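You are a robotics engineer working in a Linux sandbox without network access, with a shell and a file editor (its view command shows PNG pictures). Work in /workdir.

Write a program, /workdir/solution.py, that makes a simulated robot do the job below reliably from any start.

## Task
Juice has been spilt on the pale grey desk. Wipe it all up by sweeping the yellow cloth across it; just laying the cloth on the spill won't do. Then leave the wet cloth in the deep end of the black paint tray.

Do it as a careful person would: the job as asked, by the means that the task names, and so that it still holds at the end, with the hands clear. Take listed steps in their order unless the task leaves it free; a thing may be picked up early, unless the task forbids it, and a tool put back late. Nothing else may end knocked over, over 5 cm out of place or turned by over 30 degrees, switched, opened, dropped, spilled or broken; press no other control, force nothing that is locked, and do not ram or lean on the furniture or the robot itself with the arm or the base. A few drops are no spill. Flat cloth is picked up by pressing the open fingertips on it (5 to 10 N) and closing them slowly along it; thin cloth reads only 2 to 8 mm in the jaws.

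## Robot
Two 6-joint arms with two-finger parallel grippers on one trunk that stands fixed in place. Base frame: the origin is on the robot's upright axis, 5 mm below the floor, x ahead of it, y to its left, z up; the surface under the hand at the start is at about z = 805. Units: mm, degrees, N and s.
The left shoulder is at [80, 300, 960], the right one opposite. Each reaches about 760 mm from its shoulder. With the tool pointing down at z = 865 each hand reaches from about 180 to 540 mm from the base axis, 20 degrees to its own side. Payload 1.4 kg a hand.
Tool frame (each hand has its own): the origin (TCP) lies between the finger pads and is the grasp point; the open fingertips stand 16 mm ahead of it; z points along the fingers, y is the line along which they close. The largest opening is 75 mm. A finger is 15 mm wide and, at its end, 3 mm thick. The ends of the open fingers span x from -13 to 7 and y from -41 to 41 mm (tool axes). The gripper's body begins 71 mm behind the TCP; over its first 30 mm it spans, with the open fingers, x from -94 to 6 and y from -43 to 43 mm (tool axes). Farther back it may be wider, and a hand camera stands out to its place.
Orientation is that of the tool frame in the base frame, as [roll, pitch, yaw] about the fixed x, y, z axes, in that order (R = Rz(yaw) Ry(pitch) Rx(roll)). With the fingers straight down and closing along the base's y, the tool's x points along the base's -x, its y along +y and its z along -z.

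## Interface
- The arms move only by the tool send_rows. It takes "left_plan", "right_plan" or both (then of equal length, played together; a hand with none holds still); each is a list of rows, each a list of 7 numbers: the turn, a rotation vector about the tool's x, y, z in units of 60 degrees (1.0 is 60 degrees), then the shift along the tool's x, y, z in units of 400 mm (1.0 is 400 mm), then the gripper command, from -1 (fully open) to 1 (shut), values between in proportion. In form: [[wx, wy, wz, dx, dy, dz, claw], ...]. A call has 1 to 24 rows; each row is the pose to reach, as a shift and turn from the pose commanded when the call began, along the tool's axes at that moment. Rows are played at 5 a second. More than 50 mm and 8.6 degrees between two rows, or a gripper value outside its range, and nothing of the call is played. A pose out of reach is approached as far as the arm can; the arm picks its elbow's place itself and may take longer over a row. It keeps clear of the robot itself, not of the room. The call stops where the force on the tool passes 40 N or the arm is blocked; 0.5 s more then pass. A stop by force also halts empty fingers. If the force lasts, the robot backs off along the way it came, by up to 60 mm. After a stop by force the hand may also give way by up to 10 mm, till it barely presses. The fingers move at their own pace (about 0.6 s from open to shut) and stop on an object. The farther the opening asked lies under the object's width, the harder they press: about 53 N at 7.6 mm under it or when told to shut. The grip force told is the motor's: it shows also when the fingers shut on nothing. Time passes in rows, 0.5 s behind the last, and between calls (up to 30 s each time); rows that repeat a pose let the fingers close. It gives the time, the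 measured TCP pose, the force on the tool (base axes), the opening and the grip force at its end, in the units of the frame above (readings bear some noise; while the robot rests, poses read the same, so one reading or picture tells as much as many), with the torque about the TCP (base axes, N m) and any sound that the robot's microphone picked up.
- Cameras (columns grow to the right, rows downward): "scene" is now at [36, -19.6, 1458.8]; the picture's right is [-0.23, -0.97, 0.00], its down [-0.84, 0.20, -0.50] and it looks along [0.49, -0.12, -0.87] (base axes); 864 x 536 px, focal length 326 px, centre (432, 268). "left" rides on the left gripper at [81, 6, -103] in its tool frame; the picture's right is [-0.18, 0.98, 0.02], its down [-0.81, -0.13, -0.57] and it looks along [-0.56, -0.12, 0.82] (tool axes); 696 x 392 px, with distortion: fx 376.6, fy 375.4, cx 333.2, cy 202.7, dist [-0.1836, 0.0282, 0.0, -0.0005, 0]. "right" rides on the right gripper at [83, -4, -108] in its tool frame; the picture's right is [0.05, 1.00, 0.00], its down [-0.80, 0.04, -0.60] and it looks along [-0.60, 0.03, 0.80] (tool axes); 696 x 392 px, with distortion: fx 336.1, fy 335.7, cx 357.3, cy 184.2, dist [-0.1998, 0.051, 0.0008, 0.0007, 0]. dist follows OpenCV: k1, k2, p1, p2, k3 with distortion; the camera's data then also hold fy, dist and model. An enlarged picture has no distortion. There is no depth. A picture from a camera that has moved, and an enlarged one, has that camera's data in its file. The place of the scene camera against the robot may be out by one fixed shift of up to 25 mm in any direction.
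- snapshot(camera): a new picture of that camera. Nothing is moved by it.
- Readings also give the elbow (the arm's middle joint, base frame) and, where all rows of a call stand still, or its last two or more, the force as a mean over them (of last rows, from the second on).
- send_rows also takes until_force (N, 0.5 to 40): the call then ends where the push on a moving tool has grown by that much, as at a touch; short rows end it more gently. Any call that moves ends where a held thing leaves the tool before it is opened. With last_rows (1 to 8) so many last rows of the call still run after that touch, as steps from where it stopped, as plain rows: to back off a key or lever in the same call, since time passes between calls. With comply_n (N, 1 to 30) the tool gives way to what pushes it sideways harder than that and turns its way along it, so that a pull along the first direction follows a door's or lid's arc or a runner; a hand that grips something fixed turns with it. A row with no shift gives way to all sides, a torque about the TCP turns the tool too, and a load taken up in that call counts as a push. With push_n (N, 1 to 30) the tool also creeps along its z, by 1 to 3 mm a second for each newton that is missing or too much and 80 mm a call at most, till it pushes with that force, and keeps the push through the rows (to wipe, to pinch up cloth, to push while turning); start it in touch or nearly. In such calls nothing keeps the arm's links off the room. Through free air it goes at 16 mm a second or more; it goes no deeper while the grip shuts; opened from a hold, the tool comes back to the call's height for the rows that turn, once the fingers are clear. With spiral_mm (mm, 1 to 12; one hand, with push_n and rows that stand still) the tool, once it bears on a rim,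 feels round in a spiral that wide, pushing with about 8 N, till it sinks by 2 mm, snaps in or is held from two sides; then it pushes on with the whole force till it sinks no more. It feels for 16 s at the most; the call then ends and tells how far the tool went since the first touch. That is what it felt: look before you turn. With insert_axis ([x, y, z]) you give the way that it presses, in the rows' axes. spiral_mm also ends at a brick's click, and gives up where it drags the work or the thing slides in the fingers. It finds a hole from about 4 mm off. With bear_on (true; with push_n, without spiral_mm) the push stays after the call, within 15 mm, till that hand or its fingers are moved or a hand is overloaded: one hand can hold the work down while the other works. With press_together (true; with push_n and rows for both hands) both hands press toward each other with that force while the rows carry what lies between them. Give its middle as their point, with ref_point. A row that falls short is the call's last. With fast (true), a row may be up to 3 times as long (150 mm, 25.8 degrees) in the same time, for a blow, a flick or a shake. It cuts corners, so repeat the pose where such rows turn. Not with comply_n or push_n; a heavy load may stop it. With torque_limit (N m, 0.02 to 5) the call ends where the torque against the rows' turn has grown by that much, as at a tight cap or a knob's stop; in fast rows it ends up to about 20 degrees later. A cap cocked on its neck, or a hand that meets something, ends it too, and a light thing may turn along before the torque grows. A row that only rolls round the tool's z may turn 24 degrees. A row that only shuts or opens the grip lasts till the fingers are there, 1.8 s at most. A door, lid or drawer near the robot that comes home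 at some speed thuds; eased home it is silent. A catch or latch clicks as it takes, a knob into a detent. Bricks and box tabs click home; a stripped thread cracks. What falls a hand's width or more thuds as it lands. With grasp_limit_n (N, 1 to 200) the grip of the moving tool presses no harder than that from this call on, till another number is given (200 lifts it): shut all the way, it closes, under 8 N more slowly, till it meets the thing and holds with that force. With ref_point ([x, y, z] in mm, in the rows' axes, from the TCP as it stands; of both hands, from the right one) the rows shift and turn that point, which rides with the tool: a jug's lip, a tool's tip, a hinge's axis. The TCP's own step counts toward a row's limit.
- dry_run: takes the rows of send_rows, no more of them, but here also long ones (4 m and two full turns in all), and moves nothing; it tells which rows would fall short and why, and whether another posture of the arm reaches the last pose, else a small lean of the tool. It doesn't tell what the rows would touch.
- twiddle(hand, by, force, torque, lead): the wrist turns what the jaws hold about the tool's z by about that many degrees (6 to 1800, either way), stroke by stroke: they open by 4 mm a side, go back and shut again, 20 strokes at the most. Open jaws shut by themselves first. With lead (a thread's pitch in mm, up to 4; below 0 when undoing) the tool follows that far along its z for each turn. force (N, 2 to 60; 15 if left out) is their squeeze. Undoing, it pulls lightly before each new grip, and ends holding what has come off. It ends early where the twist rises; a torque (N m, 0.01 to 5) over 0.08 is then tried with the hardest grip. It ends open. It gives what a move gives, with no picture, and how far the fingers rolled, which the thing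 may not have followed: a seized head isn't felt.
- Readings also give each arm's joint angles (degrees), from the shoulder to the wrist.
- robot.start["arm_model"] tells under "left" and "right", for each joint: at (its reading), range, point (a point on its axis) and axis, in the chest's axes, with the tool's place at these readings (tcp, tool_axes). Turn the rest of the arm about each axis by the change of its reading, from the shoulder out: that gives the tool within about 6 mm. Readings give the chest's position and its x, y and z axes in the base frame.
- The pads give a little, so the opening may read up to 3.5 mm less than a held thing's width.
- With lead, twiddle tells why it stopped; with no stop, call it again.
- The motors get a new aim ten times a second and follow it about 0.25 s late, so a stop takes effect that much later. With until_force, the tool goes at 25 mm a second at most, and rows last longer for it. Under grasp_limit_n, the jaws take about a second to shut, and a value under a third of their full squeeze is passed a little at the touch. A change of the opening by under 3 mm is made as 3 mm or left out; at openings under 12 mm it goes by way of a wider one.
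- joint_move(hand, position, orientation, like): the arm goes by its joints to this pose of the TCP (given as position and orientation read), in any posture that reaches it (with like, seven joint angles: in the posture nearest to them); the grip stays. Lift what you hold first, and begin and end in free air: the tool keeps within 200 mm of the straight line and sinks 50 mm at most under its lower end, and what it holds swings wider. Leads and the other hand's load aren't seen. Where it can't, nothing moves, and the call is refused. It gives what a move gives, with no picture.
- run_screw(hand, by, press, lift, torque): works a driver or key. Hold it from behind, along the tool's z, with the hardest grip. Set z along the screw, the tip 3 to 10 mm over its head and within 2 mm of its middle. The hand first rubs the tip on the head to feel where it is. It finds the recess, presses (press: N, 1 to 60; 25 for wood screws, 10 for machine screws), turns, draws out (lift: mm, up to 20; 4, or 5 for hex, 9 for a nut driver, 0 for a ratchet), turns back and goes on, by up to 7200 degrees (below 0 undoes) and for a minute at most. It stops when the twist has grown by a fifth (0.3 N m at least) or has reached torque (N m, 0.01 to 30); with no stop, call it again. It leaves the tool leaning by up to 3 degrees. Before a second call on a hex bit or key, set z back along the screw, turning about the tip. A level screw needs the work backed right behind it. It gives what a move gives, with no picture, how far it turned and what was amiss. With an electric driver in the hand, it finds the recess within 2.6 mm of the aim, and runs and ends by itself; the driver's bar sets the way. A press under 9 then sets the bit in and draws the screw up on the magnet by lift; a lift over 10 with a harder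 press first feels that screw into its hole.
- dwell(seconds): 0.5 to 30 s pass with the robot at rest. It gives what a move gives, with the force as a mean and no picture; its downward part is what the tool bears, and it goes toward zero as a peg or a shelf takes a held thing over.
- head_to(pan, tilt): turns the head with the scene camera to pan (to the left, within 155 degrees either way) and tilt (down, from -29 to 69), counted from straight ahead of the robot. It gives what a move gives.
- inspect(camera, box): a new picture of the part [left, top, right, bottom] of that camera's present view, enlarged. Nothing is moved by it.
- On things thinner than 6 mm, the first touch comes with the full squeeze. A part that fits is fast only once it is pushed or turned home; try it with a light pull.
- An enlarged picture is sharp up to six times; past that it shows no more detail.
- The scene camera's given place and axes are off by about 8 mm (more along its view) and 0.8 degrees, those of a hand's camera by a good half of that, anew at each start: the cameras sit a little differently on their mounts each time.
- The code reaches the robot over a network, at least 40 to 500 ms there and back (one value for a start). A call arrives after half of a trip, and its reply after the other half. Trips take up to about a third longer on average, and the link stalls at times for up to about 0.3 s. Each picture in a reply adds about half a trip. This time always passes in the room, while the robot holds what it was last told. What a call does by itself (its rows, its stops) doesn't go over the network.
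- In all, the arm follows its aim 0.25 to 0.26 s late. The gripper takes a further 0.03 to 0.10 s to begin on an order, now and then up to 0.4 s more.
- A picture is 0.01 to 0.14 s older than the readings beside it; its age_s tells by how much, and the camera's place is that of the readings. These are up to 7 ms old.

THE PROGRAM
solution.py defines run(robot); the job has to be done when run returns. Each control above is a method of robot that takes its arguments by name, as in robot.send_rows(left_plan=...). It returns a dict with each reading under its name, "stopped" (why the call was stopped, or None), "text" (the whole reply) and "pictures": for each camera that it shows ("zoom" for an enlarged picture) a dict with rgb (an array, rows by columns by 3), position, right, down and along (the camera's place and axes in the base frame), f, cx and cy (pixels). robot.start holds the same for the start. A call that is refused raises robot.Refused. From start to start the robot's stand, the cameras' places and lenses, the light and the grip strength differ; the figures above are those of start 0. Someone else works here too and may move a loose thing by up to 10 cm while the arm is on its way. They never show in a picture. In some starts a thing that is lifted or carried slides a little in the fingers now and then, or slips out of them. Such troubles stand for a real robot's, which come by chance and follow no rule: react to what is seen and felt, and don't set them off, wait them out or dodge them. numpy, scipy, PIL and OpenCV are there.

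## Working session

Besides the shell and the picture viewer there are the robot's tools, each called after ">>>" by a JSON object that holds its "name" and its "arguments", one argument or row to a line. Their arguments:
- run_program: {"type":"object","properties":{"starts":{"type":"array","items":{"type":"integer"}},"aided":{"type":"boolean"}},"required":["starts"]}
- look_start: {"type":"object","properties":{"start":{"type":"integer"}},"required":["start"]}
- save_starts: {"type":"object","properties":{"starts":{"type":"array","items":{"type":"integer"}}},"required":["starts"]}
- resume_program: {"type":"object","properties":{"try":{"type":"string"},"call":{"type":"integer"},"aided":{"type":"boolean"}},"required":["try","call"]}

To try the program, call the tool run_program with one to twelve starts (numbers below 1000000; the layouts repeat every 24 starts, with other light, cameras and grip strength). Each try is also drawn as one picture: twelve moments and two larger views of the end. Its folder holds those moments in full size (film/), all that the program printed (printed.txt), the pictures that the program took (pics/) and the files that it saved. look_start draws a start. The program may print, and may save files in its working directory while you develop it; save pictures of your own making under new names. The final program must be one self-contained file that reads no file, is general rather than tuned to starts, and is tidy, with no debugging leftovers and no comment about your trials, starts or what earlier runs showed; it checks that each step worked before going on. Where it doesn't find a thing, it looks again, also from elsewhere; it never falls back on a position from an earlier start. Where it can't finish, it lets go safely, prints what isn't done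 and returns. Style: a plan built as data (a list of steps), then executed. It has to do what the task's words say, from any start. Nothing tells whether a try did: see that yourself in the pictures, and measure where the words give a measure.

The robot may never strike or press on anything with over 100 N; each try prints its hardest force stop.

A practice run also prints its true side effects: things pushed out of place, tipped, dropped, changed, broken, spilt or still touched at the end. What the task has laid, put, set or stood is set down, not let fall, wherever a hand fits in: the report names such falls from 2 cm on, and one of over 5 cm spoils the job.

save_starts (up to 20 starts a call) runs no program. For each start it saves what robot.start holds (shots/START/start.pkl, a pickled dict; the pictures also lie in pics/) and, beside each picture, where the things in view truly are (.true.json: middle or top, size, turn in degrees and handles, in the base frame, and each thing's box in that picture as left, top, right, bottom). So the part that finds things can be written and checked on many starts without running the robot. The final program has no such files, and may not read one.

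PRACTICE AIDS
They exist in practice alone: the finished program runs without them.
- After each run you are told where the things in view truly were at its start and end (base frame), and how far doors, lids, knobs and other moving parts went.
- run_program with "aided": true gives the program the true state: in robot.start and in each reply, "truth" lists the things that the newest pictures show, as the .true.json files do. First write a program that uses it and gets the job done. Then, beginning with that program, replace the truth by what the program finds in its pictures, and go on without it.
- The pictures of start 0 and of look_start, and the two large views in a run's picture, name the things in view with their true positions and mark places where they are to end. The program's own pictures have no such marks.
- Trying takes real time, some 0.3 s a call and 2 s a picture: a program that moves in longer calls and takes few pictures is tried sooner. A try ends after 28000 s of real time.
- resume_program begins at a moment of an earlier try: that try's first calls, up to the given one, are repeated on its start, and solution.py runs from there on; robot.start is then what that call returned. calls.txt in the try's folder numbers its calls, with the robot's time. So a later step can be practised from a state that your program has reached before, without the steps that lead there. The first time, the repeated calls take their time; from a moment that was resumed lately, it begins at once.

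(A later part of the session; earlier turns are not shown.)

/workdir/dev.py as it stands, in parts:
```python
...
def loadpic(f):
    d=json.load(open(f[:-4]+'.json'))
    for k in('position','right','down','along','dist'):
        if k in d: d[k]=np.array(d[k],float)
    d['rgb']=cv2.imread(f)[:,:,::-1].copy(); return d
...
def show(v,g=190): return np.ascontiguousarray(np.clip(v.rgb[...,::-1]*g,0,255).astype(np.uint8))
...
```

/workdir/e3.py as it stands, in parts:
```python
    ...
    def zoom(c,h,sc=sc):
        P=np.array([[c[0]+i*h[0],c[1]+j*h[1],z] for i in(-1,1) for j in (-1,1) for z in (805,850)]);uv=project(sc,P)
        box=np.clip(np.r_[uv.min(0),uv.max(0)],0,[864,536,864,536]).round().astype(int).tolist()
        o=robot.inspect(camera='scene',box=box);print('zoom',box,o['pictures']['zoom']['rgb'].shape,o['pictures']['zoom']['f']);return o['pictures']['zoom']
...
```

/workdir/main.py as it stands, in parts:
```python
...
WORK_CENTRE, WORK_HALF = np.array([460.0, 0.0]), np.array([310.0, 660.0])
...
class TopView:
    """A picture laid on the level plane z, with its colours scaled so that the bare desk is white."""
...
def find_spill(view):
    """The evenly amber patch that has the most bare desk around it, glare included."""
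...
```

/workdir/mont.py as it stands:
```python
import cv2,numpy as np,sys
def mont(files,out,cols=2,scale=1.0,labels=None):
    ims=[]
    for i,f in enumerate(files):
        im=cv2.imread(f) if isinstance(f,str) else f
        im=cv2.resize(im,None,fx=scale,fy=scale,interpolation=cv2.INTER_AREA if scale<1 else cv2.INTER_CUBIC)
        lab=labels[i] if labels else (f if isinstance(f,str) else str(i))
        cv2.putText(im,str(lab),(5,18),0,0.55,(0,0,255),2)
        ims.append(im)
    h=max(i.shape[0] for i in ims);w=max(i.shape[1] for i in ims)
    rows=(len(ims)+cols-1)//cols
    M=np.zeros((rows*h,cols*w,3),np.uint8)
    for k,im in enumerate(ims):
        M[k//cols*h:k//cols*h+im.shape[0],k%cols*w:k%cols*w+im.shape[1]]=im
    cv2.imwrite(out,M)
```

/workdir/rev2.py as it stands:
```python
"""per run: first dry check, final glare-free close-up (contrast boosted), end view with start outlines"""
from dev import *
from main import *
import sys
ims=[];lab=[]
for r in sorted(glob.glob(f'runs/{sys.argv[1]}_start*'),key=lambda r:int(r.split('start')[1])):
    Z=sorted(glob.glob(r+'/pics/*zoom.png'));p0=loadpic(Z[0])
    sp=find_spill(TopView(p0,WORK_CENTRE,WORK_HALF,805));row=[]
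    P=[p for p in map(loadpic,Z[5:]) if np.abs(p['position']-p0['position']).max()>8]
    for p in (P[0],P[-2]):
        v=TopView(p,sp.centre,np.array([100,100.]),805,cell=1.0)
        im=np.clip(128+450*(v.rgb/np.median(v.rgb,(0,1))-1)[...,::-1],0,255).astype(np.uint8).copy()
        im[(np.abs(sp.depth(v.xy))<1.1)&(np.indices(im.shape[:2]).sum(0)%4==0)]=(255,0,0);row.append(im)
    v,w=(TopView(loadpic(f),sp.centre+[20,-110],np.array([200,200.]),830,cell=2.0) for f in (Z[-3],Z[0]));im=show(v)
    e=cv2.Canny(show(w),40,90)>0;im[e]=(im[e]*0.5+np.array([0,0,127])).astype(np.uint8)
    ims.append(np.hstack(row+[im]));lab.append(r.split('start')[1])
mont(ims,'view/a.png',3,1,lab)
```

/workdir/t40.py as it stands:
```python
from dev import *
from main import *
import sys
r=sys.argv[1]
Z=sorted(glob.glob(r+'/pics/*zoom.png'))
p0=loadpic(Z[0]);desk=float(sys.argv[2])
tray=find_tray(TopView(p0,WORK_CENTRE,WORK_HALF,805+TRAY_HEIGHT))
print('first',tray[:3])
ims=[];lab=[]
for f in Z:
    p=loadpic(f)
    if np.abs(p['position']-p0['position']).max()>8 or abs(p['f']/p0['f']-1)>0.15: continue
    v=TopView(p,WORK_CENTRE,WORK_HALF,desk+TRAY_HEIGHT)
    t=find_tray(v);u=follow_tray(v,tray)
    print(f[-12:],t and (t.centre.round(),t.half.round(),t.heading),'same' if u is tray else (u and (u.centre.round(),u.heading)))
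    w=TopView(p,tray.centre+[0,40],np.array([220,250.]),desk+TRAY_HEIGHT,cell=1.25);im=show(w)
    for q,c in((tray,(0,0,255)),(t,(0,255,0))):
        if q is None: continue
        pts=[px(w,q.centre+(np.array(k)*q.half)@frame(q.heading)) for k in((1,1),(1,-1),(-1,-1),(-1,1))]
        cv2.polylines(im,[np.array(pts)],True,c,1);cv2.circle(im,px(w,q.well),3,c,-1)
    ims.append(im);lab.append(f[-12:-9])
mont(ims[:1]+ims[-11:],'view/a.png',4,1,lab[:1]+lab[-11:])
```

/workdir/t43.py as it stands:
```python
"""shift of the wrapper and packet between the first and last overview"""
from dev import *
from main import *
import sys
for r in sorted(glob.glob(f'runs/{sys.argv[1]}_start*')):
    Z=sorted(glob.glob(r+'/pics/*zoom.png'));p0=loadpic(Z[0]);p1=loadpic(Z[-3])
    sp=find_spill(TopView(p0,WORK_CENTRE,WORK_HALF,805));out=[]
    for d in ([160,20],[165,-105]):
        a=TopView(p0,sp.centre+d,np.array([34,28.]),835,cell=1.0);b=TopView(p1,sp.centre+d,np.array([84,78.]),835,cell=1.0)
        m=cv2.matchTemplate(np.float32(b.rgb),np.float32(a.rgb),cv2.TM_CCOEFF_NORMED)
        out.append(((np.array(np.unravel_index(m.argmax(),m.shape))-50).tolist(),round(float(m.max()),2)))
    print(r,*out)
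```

>>> {"name": "run_program", "arguments": {
  "starts": [9600,9601,9602,9603,9605,9606,9607,9608,9609,9612,9619,9621]
}}

```text
start 9600: the program ran to its end; ended at 166 s after 89 calls; force stops 0; side effects: none; picture: runs/019_start9600/film.png
truly, at the start (base frame, mm): yellow cleaning cloth middle [368.0, 292.0, 819.0], its own corners [[443.0, 232.0, 809.0], [422.0, 304.0, 809.0], [273.0, 350.0, 806.0], [396.0, 337.0, 829.0]], 42% lying open; paint tray middle [482.0, -188.0, 837.0], turned -84.0 degrees; drinking glass middle [539.0, 361.0, 850.0], turned 70.0 degrees; crumpled sandwich wrapper middle [636.0, 139.0, 827.0]; green flask middle [700.0, 283.0, 918.0], turned 80.0 degrees; lime middle [689.0, 420.0, 825.0], turned 98.0 degrees; filler jar middle [591.0, 562.0, 899.0], turned 126.0 degrees; filler jar lid middle [591.0, 562.0, 982.0], turned 126.0 degrees; flask stopper middle [700.0, 283.0, 1036.0], turned 80.0 degrees; crumpled snack packet middle [633.0, 10.0, 833.0]; green lunch bag middle [755.0, -136.0, 895.0]; tape measure middle [790.0, 405.0, 823.0], turned 68.0 degrees
truly, at the end (base frame, mm): yellow cleaning cloth middle [483.0, -91.0, 826.0], its own corners [[560.0, -31.0, 819.0], [511.0, -66.0, 822.0], [383.0, -134.0, 818.0], [475.0, -70.0, 858.0]], 34% lying open; paint tray middle [484.0, -194.0, 837.0], turned -84.0 degrees; black tool pouch middle [78.0, -532.0, 819.0]; drinking glass middle [539.0, 361.0, 850.0], turned 70.0 degrees; filler jar middle [591.0, 562.0, 899.0], turned 126.0 degrees; glove box middle [243.0, -829.0, 760.0], turned 169.0 degrees
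Done: no juice is seen on the desk, and the cloth lies in the tray's deep end.

start 9601: the program ran to its end; ended at 192 s after 90 calls; force stops 0; side effects: none; picture: runs/019_start9601/film.png
truly, at the start (base frame, mm): yellow cleaning cloth middle [514.0, 284.0, 808.0], its own corners [[530.0, 321.0, 797.0], [559.0, 380.0, 800.0], [408.0, 306.0, 803.0], [536.0, 318.0, 827.0]], 42% lying open; paint tray middle [498.0, -215.0, 826.0], turned -92.0 degrees; drinking glass middle [632.0, 306.0, 840.0], turned 103.0 degrees; filler jar middle [701.0, 514.0, 889.0], turned 118.0 degrees; crumpled sandwich wrapper middle [692.0, 90.0, 817.0]; filler jar lid middle [701.0, 514.0, 972.0], turned 118.0 degrees; crumpled snack packet middle [673.0, -38.0, 823.0]; green lunch bag middle [775.0, -198.0, 886.0]; lime middle [781.0, 361.0, 815.0], turned 91.0 degrees; black tool pouch middle [53.0, -504.0, 809.0]; green flask middle [807.0, 190.0, 908.0], turned 144.0 degrees; flask stopper middle [807.0, 190.0, 1026.0], turned 144.0 degrees
truly, at the end (base frame, mm): yellow cleaning cloth middle [517.0, -118.0, 817.0], its own corners [[514.0, -98.0, 801.0], [537.0, -66.0, 802.0], [437.0, -64.0, 801.0], [530.0, -97.0, 831.0]], 33% lying open; paint tray middle [498.0, -215.0, 826.0], turned -92.0 degrees; black tool pouch middle [53.0, -504.0, 809.0]; glove box middle [173.0, -786.0, 750.0], turned 87.0 degrees; drinking glass middle [632.0, 306.0, 840.0], turned 103.0 degrees; filler jar middle [701.0, 514.0, 889.0], turned 118.0 degrees
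Done: no juice is seen on the desk, and the cloth lies in the tray's deep end.

start 9602: the program ran to its end; ended at 143 s after 85 calls; force stops 0; side effects: none; picture: runs/019_start9602/film.png
truly, at the start (base frame, mm): yellow cleaning cloth middle [349.0, 209.0, 811.0], its own corners [[381.0, 187.0, 802.0], [403.0, 304.0, 804.0], [246.0, 269.0, 809.0], [392.0, 231.0, 820.0]], 47% lying open; paint tray middle [387.0, -321.0, 831.0], turned -90.0 degrees; drinking glass middle [546.0, 274.0, 845.0], turned 82.0 degrees; filler jar middle [566.0, 415.0, 894.0], turned 120.0 degrees; filler jar lid middle [566.0, 415.0, 977.0], turned 120.0 degrees; crumpled snack packet middle [555.0, -137.0, 828.0]; lime middle [650.0, 265.0, 820.0], turned 92.0 degrees; green lunch bag middle [662.0, -295.0, 890.0]; green flask middle [660.0, 151.0, 913.0], turned 104.0 degrees; masking tape roll middle [618.0, 533.0, 823.0], turned 90.0 degrees; flask stopper middle [660.0, 151.0, 1031.0], turned 104.0 degrees; crumpled sandwich wrapper middle [570.0, -9.0, 822.0]; tape measure middle [755.0, 255.0, 835.0], turned 87.0 degrees; plastic cup middle [659.0, -29.0, 846.0], turned 53.0 degrees; green carrier bag middle [780.0, 457.0, 850.0]; sports bottle cap middle [766.0, 456.0, 973.0], turned 90.0 degrees
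truly, at the end (base frame, mm): yellow cleaning cloth middle [398.0, -218.0, 820.0], its own corners [[392.0, -200.0, 809.0], [375.0, -192.0, 807.0], [293.0, -222.0, 809.0], [391.0, -198.0, 834.0]], 31% lying open; paint tray middle [387.0, -321.0, 831.0], turned -90.0 degrees; filler jar middle [566.0, 415.0, 894.0], turned 120.0 degrees; drinking glass middle [546.0, 274.0, 845.0], turned 82.0 degrees; masking tape roll middle [618.0, 533.0, 823.0], turned 90.0 degrees; black tool pouch middle [-50.0, -623.0, 814.0]
Done: no juice is seen on the desk, and the cloth lies in the tray's deep end.

start 9603: the program ran to its end; ended at 152 s after 85 calls; force stops 0; side effects: none; picture: runs/019_start9603/film.png
truly, at the start (base frame, mm): yellow cleaning cloth middle [407.0, 306.0, 814.0], its own corners [[465.0, 254.0, 798.0], [399.0, 305.0, 798.0], [293.0, 350.0, 807.0], [436.0, 362.0, 816.0]], 39% lying open; paint tray middle [470.0, -200.0, 830.0], turned -84.0 degrees; drinking glass middle [515.0, 341.0, 840.0], turned 139.0 degrees; crumpled sandwich wrapper middle [621.0, 129.0, 818.0]; lime middle [673.0, 410.0, 815.0], turned 98.0 degrees; filler jar middle [573.0, 551.0, 889.0], turned 126.0 degrees; green flask middle [741.0, 224.0, 908.0], turned 68.0 degrees; plastic cup middle [715.0, 99.0, 841.0], turned 124.0 degrees; crumpled snack packet middle [620.0, 0.0, 824.0]; flask stopper middle [741.0, 224.0, 1026.0], turned 68.0 degrees; green lunch bag middle [742.0, -146.0, 886.0]; black tool pouch middle [69.0, -546.0, 810.0]; masking tape roll middle [612.0, 673.0, 818.0], turned 96.0 degrees; tape measure middle [820.0, 399.0, 830.0], turned 86.0 degrees
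truly, at the end (base frame, mm): 
Done: no juice is seen on the desk, and the cloth lies in the tray's deep end.

start 9605: the program ran to its end; ended at 154 s after 87 calls; force stops 0; side effects: none; picture: runs/019_start9605/film.png
truly, at the start (base frame, mm): yellow cleaning cloth middle [408.0, 296.0, 809.0], its own corners [[502.0, 205.0, 803.0], [488.0, 363.0, 802.0], [300.0, 352.0, 811.0], [425.0, 334.0, 813.0]], 61% lying open; paint tray middle [470.0, -211.0, 831.0], turned -84.0 degrees; drinking glass middle [565.0, 348.0, 845.0], turned 74.0 degrees; filler jar middle [574.0, 539.0, 894.0], turned 126.0 degrees; crumpled sandwich wrapper middle [622.0, 117.0, 822.0]; green flask middle [696.0, 312.0, 913.0], turned 91.0 degrees; lime middle [673.0, 398.0, 820.0], turned 98.0 degrees; filler jar lid middle [574.0, 539.0, 977.0], turned 126.0 degrees; flask stopper middle [696.0, 312.0, 1031.0], turned 91.0 degrees; crumpled snack packet middle [620.0, -12.0, 828.0]; green lunch bag middle [742.0, -157.0, 890.0]; plastic cup middle [757.0, 117.0, 846.0], turned 56.0 degrees; black tool pouch middle [68.0, -557.0, 814.0]; masking tape roll middle [614.0, 661.0, 823.0], turned 96.0 degrees; tape measure middle [810.0, 406.0, 818.0], turned 91.0 degrees
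truly, at the end (base frame, mm): yellow cleaning cloth middle [462.0, -120.0, 822.0], its own corners [[583.0, -98.0, 806.0], [446.0, -107.0, 806.0], [340.0, -113.0, 814.0], [442.0, -100.0, 848.0]], 40% lying open; paint tray middle [470.0, -211.0, 831.0], turned -84.0 degrees; black tool pouch middle [68.0, -557.0, 814.0]; filler jar middle [574.0, 539.0, 894.0], turned 126.0 degrees; drinking glass middle [565.0, 348.0, 845.0], turned 74.0 degrees; glove box middle [200.0, -817.0, 755.0], turned 97.0 degrees; masking tape roll middle [614.0, 661.0, 823.0], turned 96.0 degrees; lime middle [673.0, 398.0, 820.0], turned 98.0 degrees
Done: no juice is seen on the desk, and the cloth lies in the tray's deep end.

start 9606: the program ran to its end; ended at 156 s after 87 calls; force stops 0; side effects: none; picture: runs/019_start9606/film.png
truly, at the start (base frame, mm): yellow cleaning cloth middle [353.0, 255.0, 825.0], its own corners [[370.0, 292.0, 811.0], [308.0, 351.0, 811.0], [308.0, 293.0, 850.0], [454.0, 204.0, 817.0]], 38% lying open; paint tray middle [352.0, -321.0, 839.0], turned -96.0 degrees; drinking glass middle [545.0, 216.0, 853.0], turned 99.0 degrees; crumpled snack packet middle [541.0, -160.0, 837.0]; filler jar middle [607.0, 389.0, 902.0], turned 114.0 degrees; green lunch bag middle [631.0, -327.0, 899.0]; filler jar lid middle [607.0, 389.0, 986.0], turned 114.0 degrees; lime middle [676.0, 231.0, 828.0], turned 87.0 degrees; crumpled sandwich wrapper middle [568.0, -34.0, 831.0]; plastic cup middle [671.0, -130.0, 854.0], turned 130.0 degrees; masking tape roll middle [670.0, 501.0, 831.0], turned 84.0 degrees; green flask middle [653.0, 74.0, 921.0], turned 31.0 degrees; flask stopper middle [653.0, 74.0, 1039.0], turned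 31.0 degrees; crumpled tissue middle [779.0, -258.0, 824.0]; tape measure middle [773.0, 191.0, 826.0], turned -130.0 degrees; green carrier bag middle [824.0, 409.0, 859.0]
truly, at the end (base frame, mm): yellow cleaning cloth middle [362.0, -214.0, 829.0], its own corners [[366.0, -172.0, 815.0], [323.0, -187.0, 815.0], [307.0, -248.0, 840.0], [471.0, -192.0, 839.0]], 34% lying open; paint tray middle [352.0, -321.0, 839.0], turned -96.0 degrees; filler jar middle [607.0, 389.0, 902.0], turned 114.0 degrees; drinking glass middle [545.0, 216.0, 853.0], turned 99.0 degrees; green lunch bag middle [631.0, -327.0, 899.0]; masking tape roll middle [670.0, 501.0, 831.0], turned 84.0 degrees
Done: no juice is seen on the desk, and the cloth lies in the tray's deep end.

start 9607: the program ran to its end; ended at 168 s after 90 calls; force stops 0; side effects: none; picture: runs/019_start9607/film.png
truly, at the start (base frame, mm): yellow cleaning cloth middle [533.0, 252.0, 817.0], its own corners [[504.0, 173.0, 801.0], [558.0, 188.0, 807.0], [482.0, 264.0, 801.0], [595.0, 294.0, 804.0]], 35% lying open; paint tray middle [486.0, -226.0, 829.0], turned -92.0 degrees; drinking glass middle [684.0, 264.0, 843.0], turned 124.0 degrees; filler jar middle [698.0, 501.0, 892.0], turned 118.0 degrees; crumpled snack packet middle [663.0, -50.0, 827.0]; crumpled sandwich wrapper middle [684.0, 77.0, 821.0]; filler jar lid middle [698.0, 501.0, 976.0], turned 118.0 degrees; green lunch bag middle [763.0, -212.0, 889.0]; lime middle [776.0, 347.0, 818.0], turned 90.0 degrees; green flask middle [796.0, 184.0, 911.0], turned 116.0 degrees; black tool pouch middle [38.0, -510.0, 812.0]; flask stopper middle [796.0, 184.0, 1029.0], turned 116.0 degrees
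truly, at the end (base frame, mm): yellow cleaning cloth middle [492.0, -122.0, 826.0], its own corners [[444.0, -175.0, 805.0], [523.0, -142.0, 806.0], [442.0, -136.0, 805.0], [565.0, -92.0, 821.0]], 20% lying open; paint tray middle [486.0, -226.0, 829.0], turned -92.0 degrees; black tool pouch middle [38.0, -510.0, 812.0]; filler jar middle [698.0, 501.0, 892.0], turned 118.0 degrees
Done: no juice is seen on the desk, and the cloth lies in the tray's deep end.

start 9608: the program ran to its end; ended at 166 s after 89 calls; force stops 0; side effects: none; picture: runs/019_start9608/film.png
truly, at the start (base frame, mm): yellow cleaning cloth middle [453.0, 304.0, 817.0], its own corners [[454.0, 241.0, 800.0], [515.0, 271.0, 800.0], [421.0, 335.0, 800.0], [541.0, 318.0, 800.0]], 36% lying open; paint tray middle [486.0, -203.0, 829.0], turned -88.0 degrees; drinking glass middle [614.0, 288.0, 842.0], turned 113.0 degrees; crumpled sandwich wrapper middle [660.0, 113.0, 820.0]; green flask middle [724.0, 232.0, 910.0], turned 66.0 degrees; filler jar middle [642.0, 538.0, 891.0], turned 122.0 degrees; lime middle [731.0, 390.0, 817.0], turned 94.0 degrees; filler jar lid middle [642.0, 538.0, 975.0], turned 122.0 degrees; flask stopper middle [724.0, 232.0, 1028.0], turned 66.0 degrees; crumpled snack packet middle [650.0, -15.0, 826.0]; green lunch bag middle [761.0, -169.0, 888.0]; black tool pouch middle [62.0, -521.0, 812.0]
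truly, at the end (base frame, mm): yellow cleaning cloth middle [476.0, -108.0, 820.0], its own corners [[445.0, -154.0, 854.0], [522.0, -160.0, 806.0], [395.0, -82.0, 804.0], [567.0, -124.0, 806.0]], 30% lying open; paint tray middle [486.0, -203.0, 829.0], turned -88.0 degrees; black tool pouch middle [62.0, -521.0, 812.0]; filler jar lid middle [642.0, 538.0, 975.0], turned 122.0 degrees; filler jar middle [642.0, 538.0, 891.0], turned 122.0 degrees; glove box middle [208.0, -802.0, 752.0], turned 159.0 degrees; drinking glass middle [614.0, 288.0, 842.0], turned 113.0 degrees
Done: no juice is seen on the desk, and the cloth lies in the tray's deep end.

start 9609: the program ran to its end; ended at 171 s after 88 calls; force stops 0; side effects: none; picture: runs/019_start9609/film.png
truly, at the start (base frame, mm): yellow cleaning cloth middle [514.0, 236.0, 822.0], its own corners [[571.0, 142.0, 808.0], [558.0, 329.0, 808.0], [454.0, 223.0, 808.0], [552.0, 288.0, 830.0]], 41% lying open; paint tray middle [459.0, -255.0, 836.0], turned -91.0 degrees; drinking glass middle [656.0, 299.0, 850.0], turned 72.0 degrees; filler jar middle [659.0, 476.0, 899.0], turned 119.0 degrees; crumpled snack packet middle [632.0, -72.0, 834.0]; filler jar lid middle [659.0, 476.0, 983.0], turned 119.0 degrees; lime middle [739.0, 323.0, 825.0], turned 91.0 degrees; green lunch bag middle [735.0, -236.0, 896.0]; crumpled sandwich wrapper middle [651.0, 51.0, 828.0]; green flask middle [754.0, 182.0, 918.0], turned 33.0 degrees; flask stopper middle [754.0, 182.0, 1036.0], turned 33.0 degrees; masking tape roll middle [713.0, 592.0, 828.0], turned 89.0 degrees; plastic cup middle [746.0, -23.0, 851.0], turned 73.0 degrees
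truly, at the end (base frame, mm): yellow cleaning cloth middle [457.0, -172.0, 831.0], its own corners [[534.0, -153.0, 812.0], [416.0, -118.0, 812.0], [483.0, -224.0, 821.0], [428.0, -117.0, 813.0]], 27% lying open; paint tray middle [459.0, -260.0, 836.0], turned -91.0 degrees; black tool pouch middle [16.0, -546.0, 819.0]; filler jar middle [659.0, 476.0, 899.0], turned 119.0 degrees; glove box middle [176.0, -816.0, 760.0], turned 141.0 degrees; drinking glass middle [656.0, 299.0, 850.0], turned 72.0 degrees
Done: no juice is seen on the desk, and the cloth lies in the tray's deep end.

start 9612: the program ran to its end; ended at 167 s after 91 calls; force stops 0; side effects: none; picture: runs/019_start9612/film.png
truly, at the start (base frame, mm): yellow cleaning cloth middle [465.0, 244.0, 821.0], its own corners [[560.0, 198.0, 818.0], [483.0, 242.0, 807.0], [363.0, 291.0, 813.0], [493.0, 297.0, 823.0]], 35% lying open; paint tray middle [487.0, -199.0, 839.0], turned -86.0 degrees; drinking glass middle [587.0, 288.0, 850.0], turned 126.0 degrees; crumpled sandwich wrapper middle [650.0, 124.0, 827.0]; filler jar middle [618.0, 547.0, 899.0], turned 124.0 degrees; lime middle [712.0, 402.0, 825.0], turned 96.0 degrees; filler jar lid middle [618.0, 547.0, 982.0], turned 124.0 degrees; green flask middle [756.0, 233.0, 918.0], turned 146.0 degrees; crumpled snack packet middle [644.0, -5.0, 833.0]; green lunch bag middle [761.0, -155.0, 896.0]; flask stopper middle [756.0, 233.0, 1036.0], turned 146.0 degrees; black tool pouch middle [73.0, -530.0, 819.0]
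truly, at the end (base frame, mm): yellow cleaning cloth middle [486.0, -101.0, 827.0], its own corners [[577.0, -66.0, 812.0], [530.0, -81.0, 833.0], [381.0, -75.0, 819.0], [481.0, -69.0, 821.0]], 33% lying open; paint tray middle [488.0, -204.0, 839.0], turned -86.0 degrees; black tool pouch middle [73.0, -530.0, 819.0]; glove box middle [241.0, -836.0, 845.0], turned -117.0 degrees; filler jar middle [618.0, 547.0, 899.0], turned 124.0 degrees; drinking glass middle [587.0, 288.0, 850.0], turned 126.0 degrees
Done: no juice is seen on the desk, and the cloth lies in the tray's deep end.

start 9619: the program ran to its end; ended at 232 s after 123 calls; force stops 0; side effects: none; picture: runs/019_start9619/film.png
truly, at the start (base frame, mm): yellow cleaning cloth middle [394.0, 208.0, 817.0], its own corners [[444.0, 109.0, 809.0], [413.0, 204.0, 801.0], [314.0, 165.0, 793.0], [417.0, 281.0, 801.0]], 37% lying open; paint tray middle [438.0, -254.0, 830.0], turned -92.0 degrees; drinking glass middle [644.0, 230.0, 843.0], turned 106.0 degrees; filler jar middle [648.0, 474.0, 892.0], turned 118.0 degrees; crumpled snack packet middle [615.0, -78.0, 826.0]; filler jar lid middle [648.0, 474.0, 975.0], turned 118.0 degrees; green lunch bag middle [715.0, -239.0, 889.0]; lime middle [726.0, 320.0, 818.0], turned 90.0 degrees; crumpled sandwich wrapper middle [635.0, 49.0, 821.0]; green flask middle [754.0, 212.0, 911.0], turned 74.0 degrees; flask stopper middle [754.0, 212.0, 1029.0], turned 74.0 degrees; masking tape roll middle [704.0, 589.0, 821.0], turned 88.0 degrees; plastic cup middle [725.0, -27.0, 844.0], turned 59.0 degrees
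truly, at the end (base frame, mm): yellow cleaning cloth middle [438.0, -166.0, 817.0], its own corners [[528.0, -224.0, 814.0], [461.0, -138.0, 814.0], [392.0, -178.0, 807.0], [437.0, -109.0, 807.0]], 38% lying open; paint tray middle [438.0, -254.0, 830.0], turned -92.0 degrees; black tool pouch middle [-8.0, -539.0, 812.0]; filler jar middle [648.0, 474.0, 892.0], turned 118.0 degrees; glove box middle [214.0, -832.0, 753.0], turned 104.0 degrees
Setback in 'wipe up the juice': about 199 square mm of juice are still seen.
Setback in 'wipe up the juice': about 100 square mm of juice are still seen.
Done: no juice is seen on the desk, and the cloth lies in the tray's deep end.

start 9621: the program ran to its end; ended at 199 s after 113 calls; force stops 0; side effects: none; picture: runs/019_start9621/film.png
truly, at the start (base frame, mm): yellow cleaning cloth middle [449.0, 228.0, 819.0], its own corners [[493.0, 164.0, 803.0], [441.0, 229.0, 802.0], [348.0, 297.0, 811.0], [490.0, 276.0, 821.0]], 39% lying open; paint tray middle [447.0, -381.0, 832.0], turned -129.0 degrees; drinking glass middle [577.0, 189.0, 845.0], turned 120.0 degrees; crumpled snack packet middle [587.0, -118.0, 828.0]; filler jar middle [666.0, 429.0, 894.0], turned 113.0 degrees; filler jar lid middle [666.0, 429.0, 977.0], turned 113.0 degrees; green lunch bag middle [728.0, -334.0, 891.0]; lime middle [731.0, 269.0, 820.0], turned 85.0 degrees; crumpled sandwich wrapper middle [618.0, 7.0, 822.0]; masking tape roll middle [732.0, 539.0, 823.0], turned 83.0 degrees; tape measure middle [819.0, 239.0, 841.0], turned 142.0 degrees; green flask middle [794.0, 125.0, 913.0], turned 55.0 degrees; crumpled tissue middle [823.0, -222.0, 816.0]; plastic cup middle [729.0, 11.0, 846.0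], turned 136.0 degrees
truly, at the end (base frame, mm): yellow cleaning cloth middle [532.0, -281.0, 820.0], its own corners [[610.0, -306.0, 807.0], [511.0, -265.0, 806.0], [443.0, -200.0, 814.0], [562.0, -246.0, 830.0]], 37% lying open; paint tray middle [458.0, -363.0, 832.0], turned -131.0 degrees; filler jar middle [666.0, 429.0, 894.0], turned 113.0 degrees; black tool pouch middle [-72.0, -526.0, 814.0]
Setback in 'lay the cloth in the deep end': the jaws have not opened.
Done: no juice is seen on the desk, and the cloth lies in the tray's deep end.
```

```bash
cd /workdir && python rev2.py 019 && python t43.py 019; tail -45 runs/019_start9621/calls.txt | cut -c1-200; tail -5 runs/019_start9603/calls.txt
```

```text
runs/019_start9600 ([0, 0], 0.99) ([0, 0], 0.98)
runs/019_start9601 ([0, 0], 0.99) ([-2, 2], 0.99)
runs/019_start9602 ([0, 0], 0.99) ([0, 0], 0.99)
runs/019_start9603 ([0, 0], 0.99) ([0, 0], 1.0)
runs/019_start9605 ([0, 0], 0.98) ([0, 0], 0.99)
runs/019_start9606 ([0, 0], 0.99) ([0, 0], 0.99)
runs/019_start9607 ([0, 0], 0.98) ([0, 0], 0.99)
runs/019_start9608 ([0, 0], 0.97) ([0, 0], 1.0)
runs/019_start9609 ([0, 0], 0.97) ([0, 0], 0.99)
runs/019_start9612 ([0, 0], 0.99) ([0, 0], 1.0)
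runs/019_start9619 ([0, 0], 0.98) ([1, 0], 0.99)
runs/019_start9621 ([0, 0], 0.97) ([0, 0], 0.99)
69 131.7 s send_rows
70 133.0 s send_rows
71 134.2 s send_rows
72 135.5 s send_rows
73 136.4 s send_rows
74 139.1 s send_rows
75 139.3 s inspect
76 141.9 s send_rows
77 143.8 s send_rows
78 145.7 s send_rows
79 147.0 s send_rows
80 148.9 s send_rows
81 149.8 s send_rows
82 152.1 s send_rows
83 152.3 s inspect
84 156.1 s send_rows
85 156.3 s inspect
86 157.7 s send_rows
87 159.6 s send_rows
88 161.5 s send_rows
89 163.4 s send_rows
90 165.3 s send_rows
91 167.2 s send_rows
92 171.1 s send_rows
93 172.2 s send_rows
94 174.1 s send_rows
95 175.2 s send_rows
96 176.6 s send_rows
97 176.8 s inspect
98 178.1 s send_rows
99 179.2 s send_rows
100 179.4 s inspect
101 182.0 s send_rows
102 183.9 s send_rows
103 185.8 s send_rows
104 187.7 s send_rows
105 189.6 s send_rows
106 192.1 s send_rows
107 192.3 s inspect
108 194.8 s head_to
109 195.0 s snapshot
110 195.3 s inspect
111 197.8 s head_to
112 198.0 s snapshot
113 198.3 s inspect
81 148.9 s snapshot
82 149.1 s inspect
83 151.4 s head_to
84 151.5 s snapshot
85 151.7 s inspect
```

View /workdir/view/a.png

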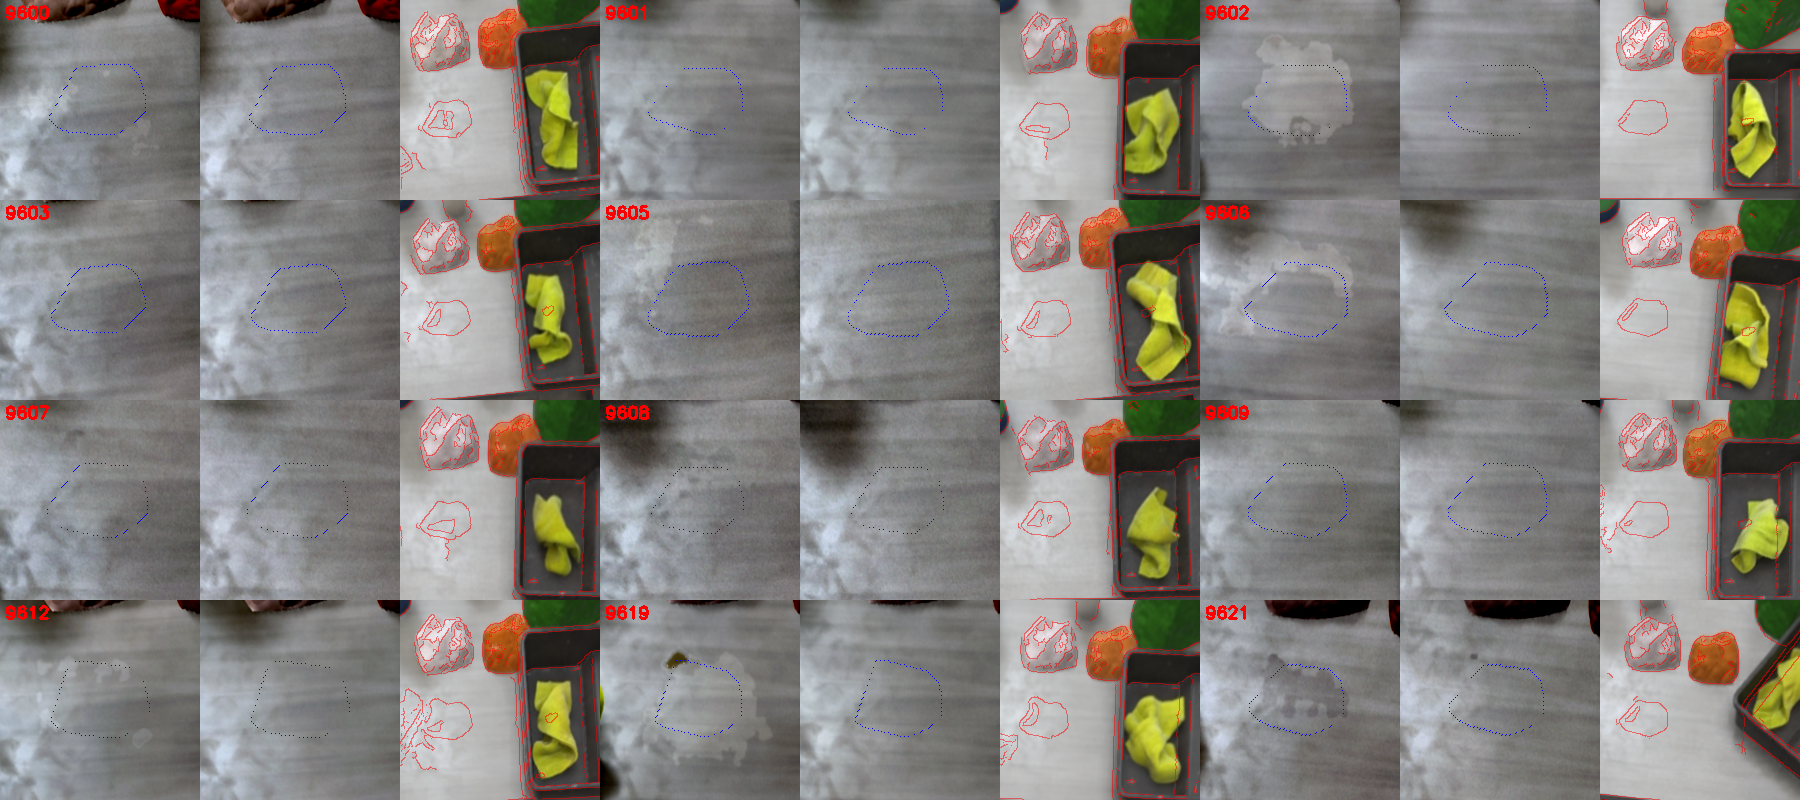

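View /workdir/runs/019_start9621/film.png

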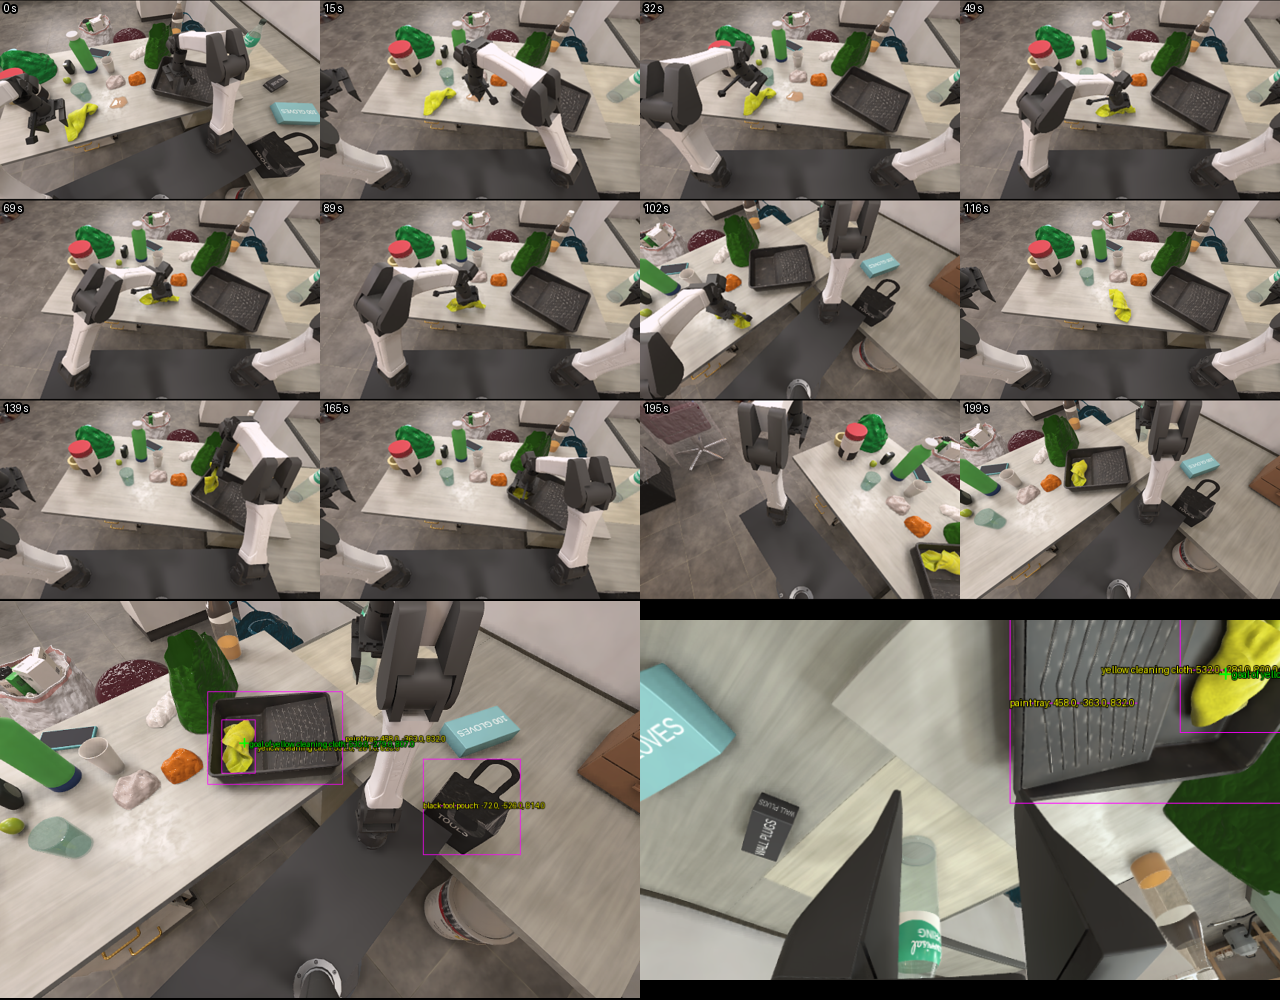

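View /workdir/runs/019_start9603/film.png

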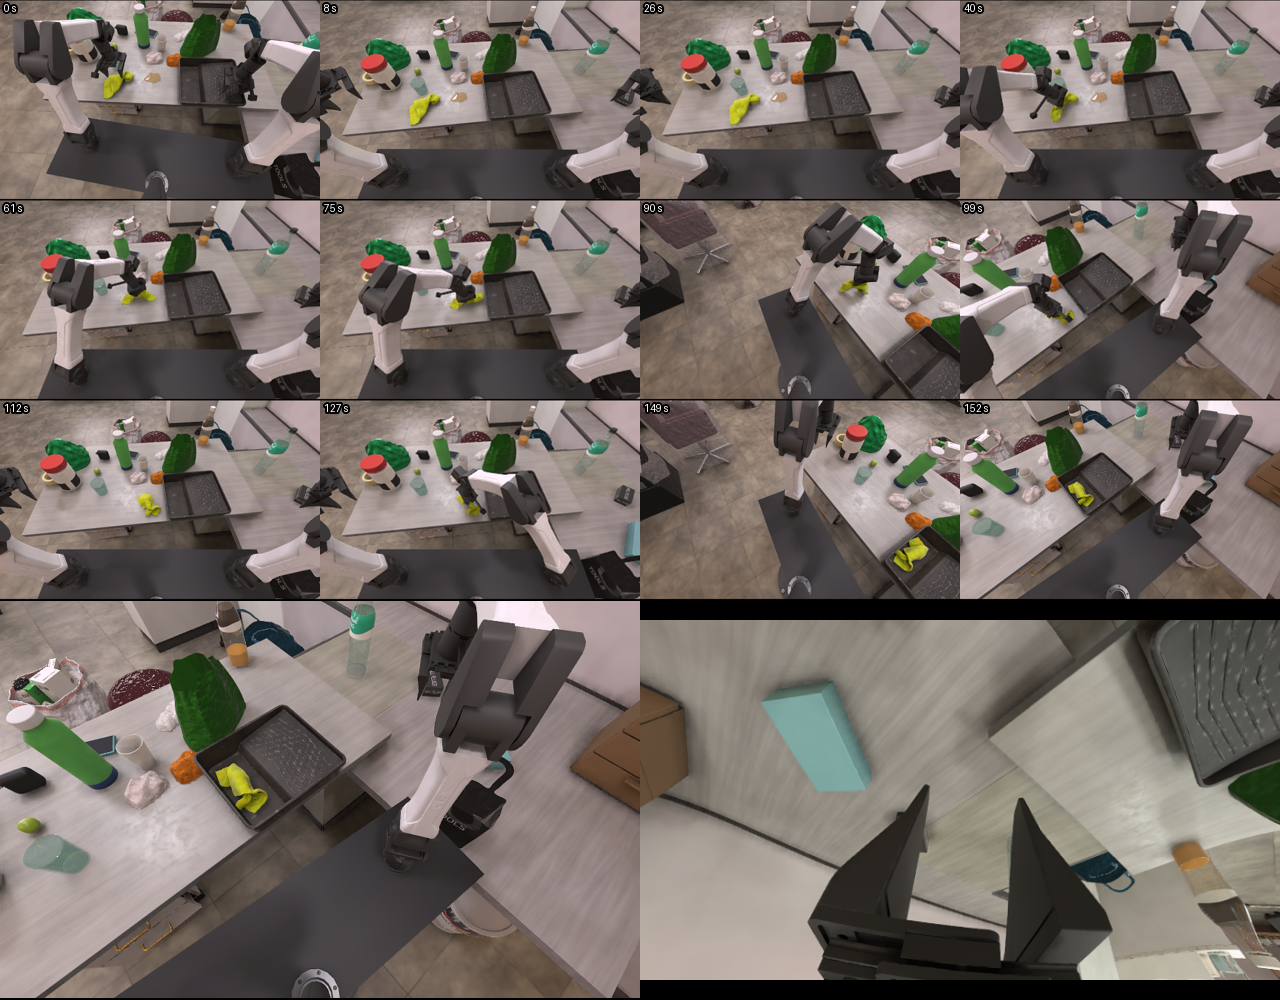

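```bash
cd /workdir && cat > t44.py <<'E'
from dev import *
from main import *
ims=[];lab=[]
for n in ['019_start9621','018_start7221','018_start7219','016_start2453']:
    r='runs/'+n;Z=sorted(glob.glob(r+'/pics/*zoom.png'));p0=loadpic(Z[0])
    sp=find_spill(TopView(p0,WORK_CENTRE,WORK_HALF,805))
    P=[p for p in map(loadpic,Z[5:]) if np.abs(p['position']-p0['position']).max()>8]
    for p in [p0]+P[-4:]:
        v=TopView(p,sp.centre,np.array([75,75.]),805,cell=0.5)
        ims.append(show(v,200));lab.append(n[9:])
mont(ims,'view/a.png',5,1,lab)
E
python t44.py; cp view/a.png view/b.png; python t40.py runs/019_start9621 805 | tail -8
```

```text
078_zoom.png (array([ 449., -366.]), array([172., 134.]), 52) same
080_zoom.png None None
095_zoom.png (array([ 454., -361.]), array([164., 136.]), 413) same
104_zoom.png (array([ 454., -363.]), array([172., 134.]), 52) same
107_zoom.png (array([ 453., -360.]), array([168., 136.]), 52) None
121_zoom.png (array([ 466., -342.]), array([162., 134.]), 50) (array([ 460., -351.]), 50)
124_zoom.png (array([ 460., -350.]), array([174., 136.]), 51) (array([ 456., -351.]), 48)
132_zoom.png (array([ 460., -349.]), array([172., 134.]), 50) (array([ 460., -351.]), 50)
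```

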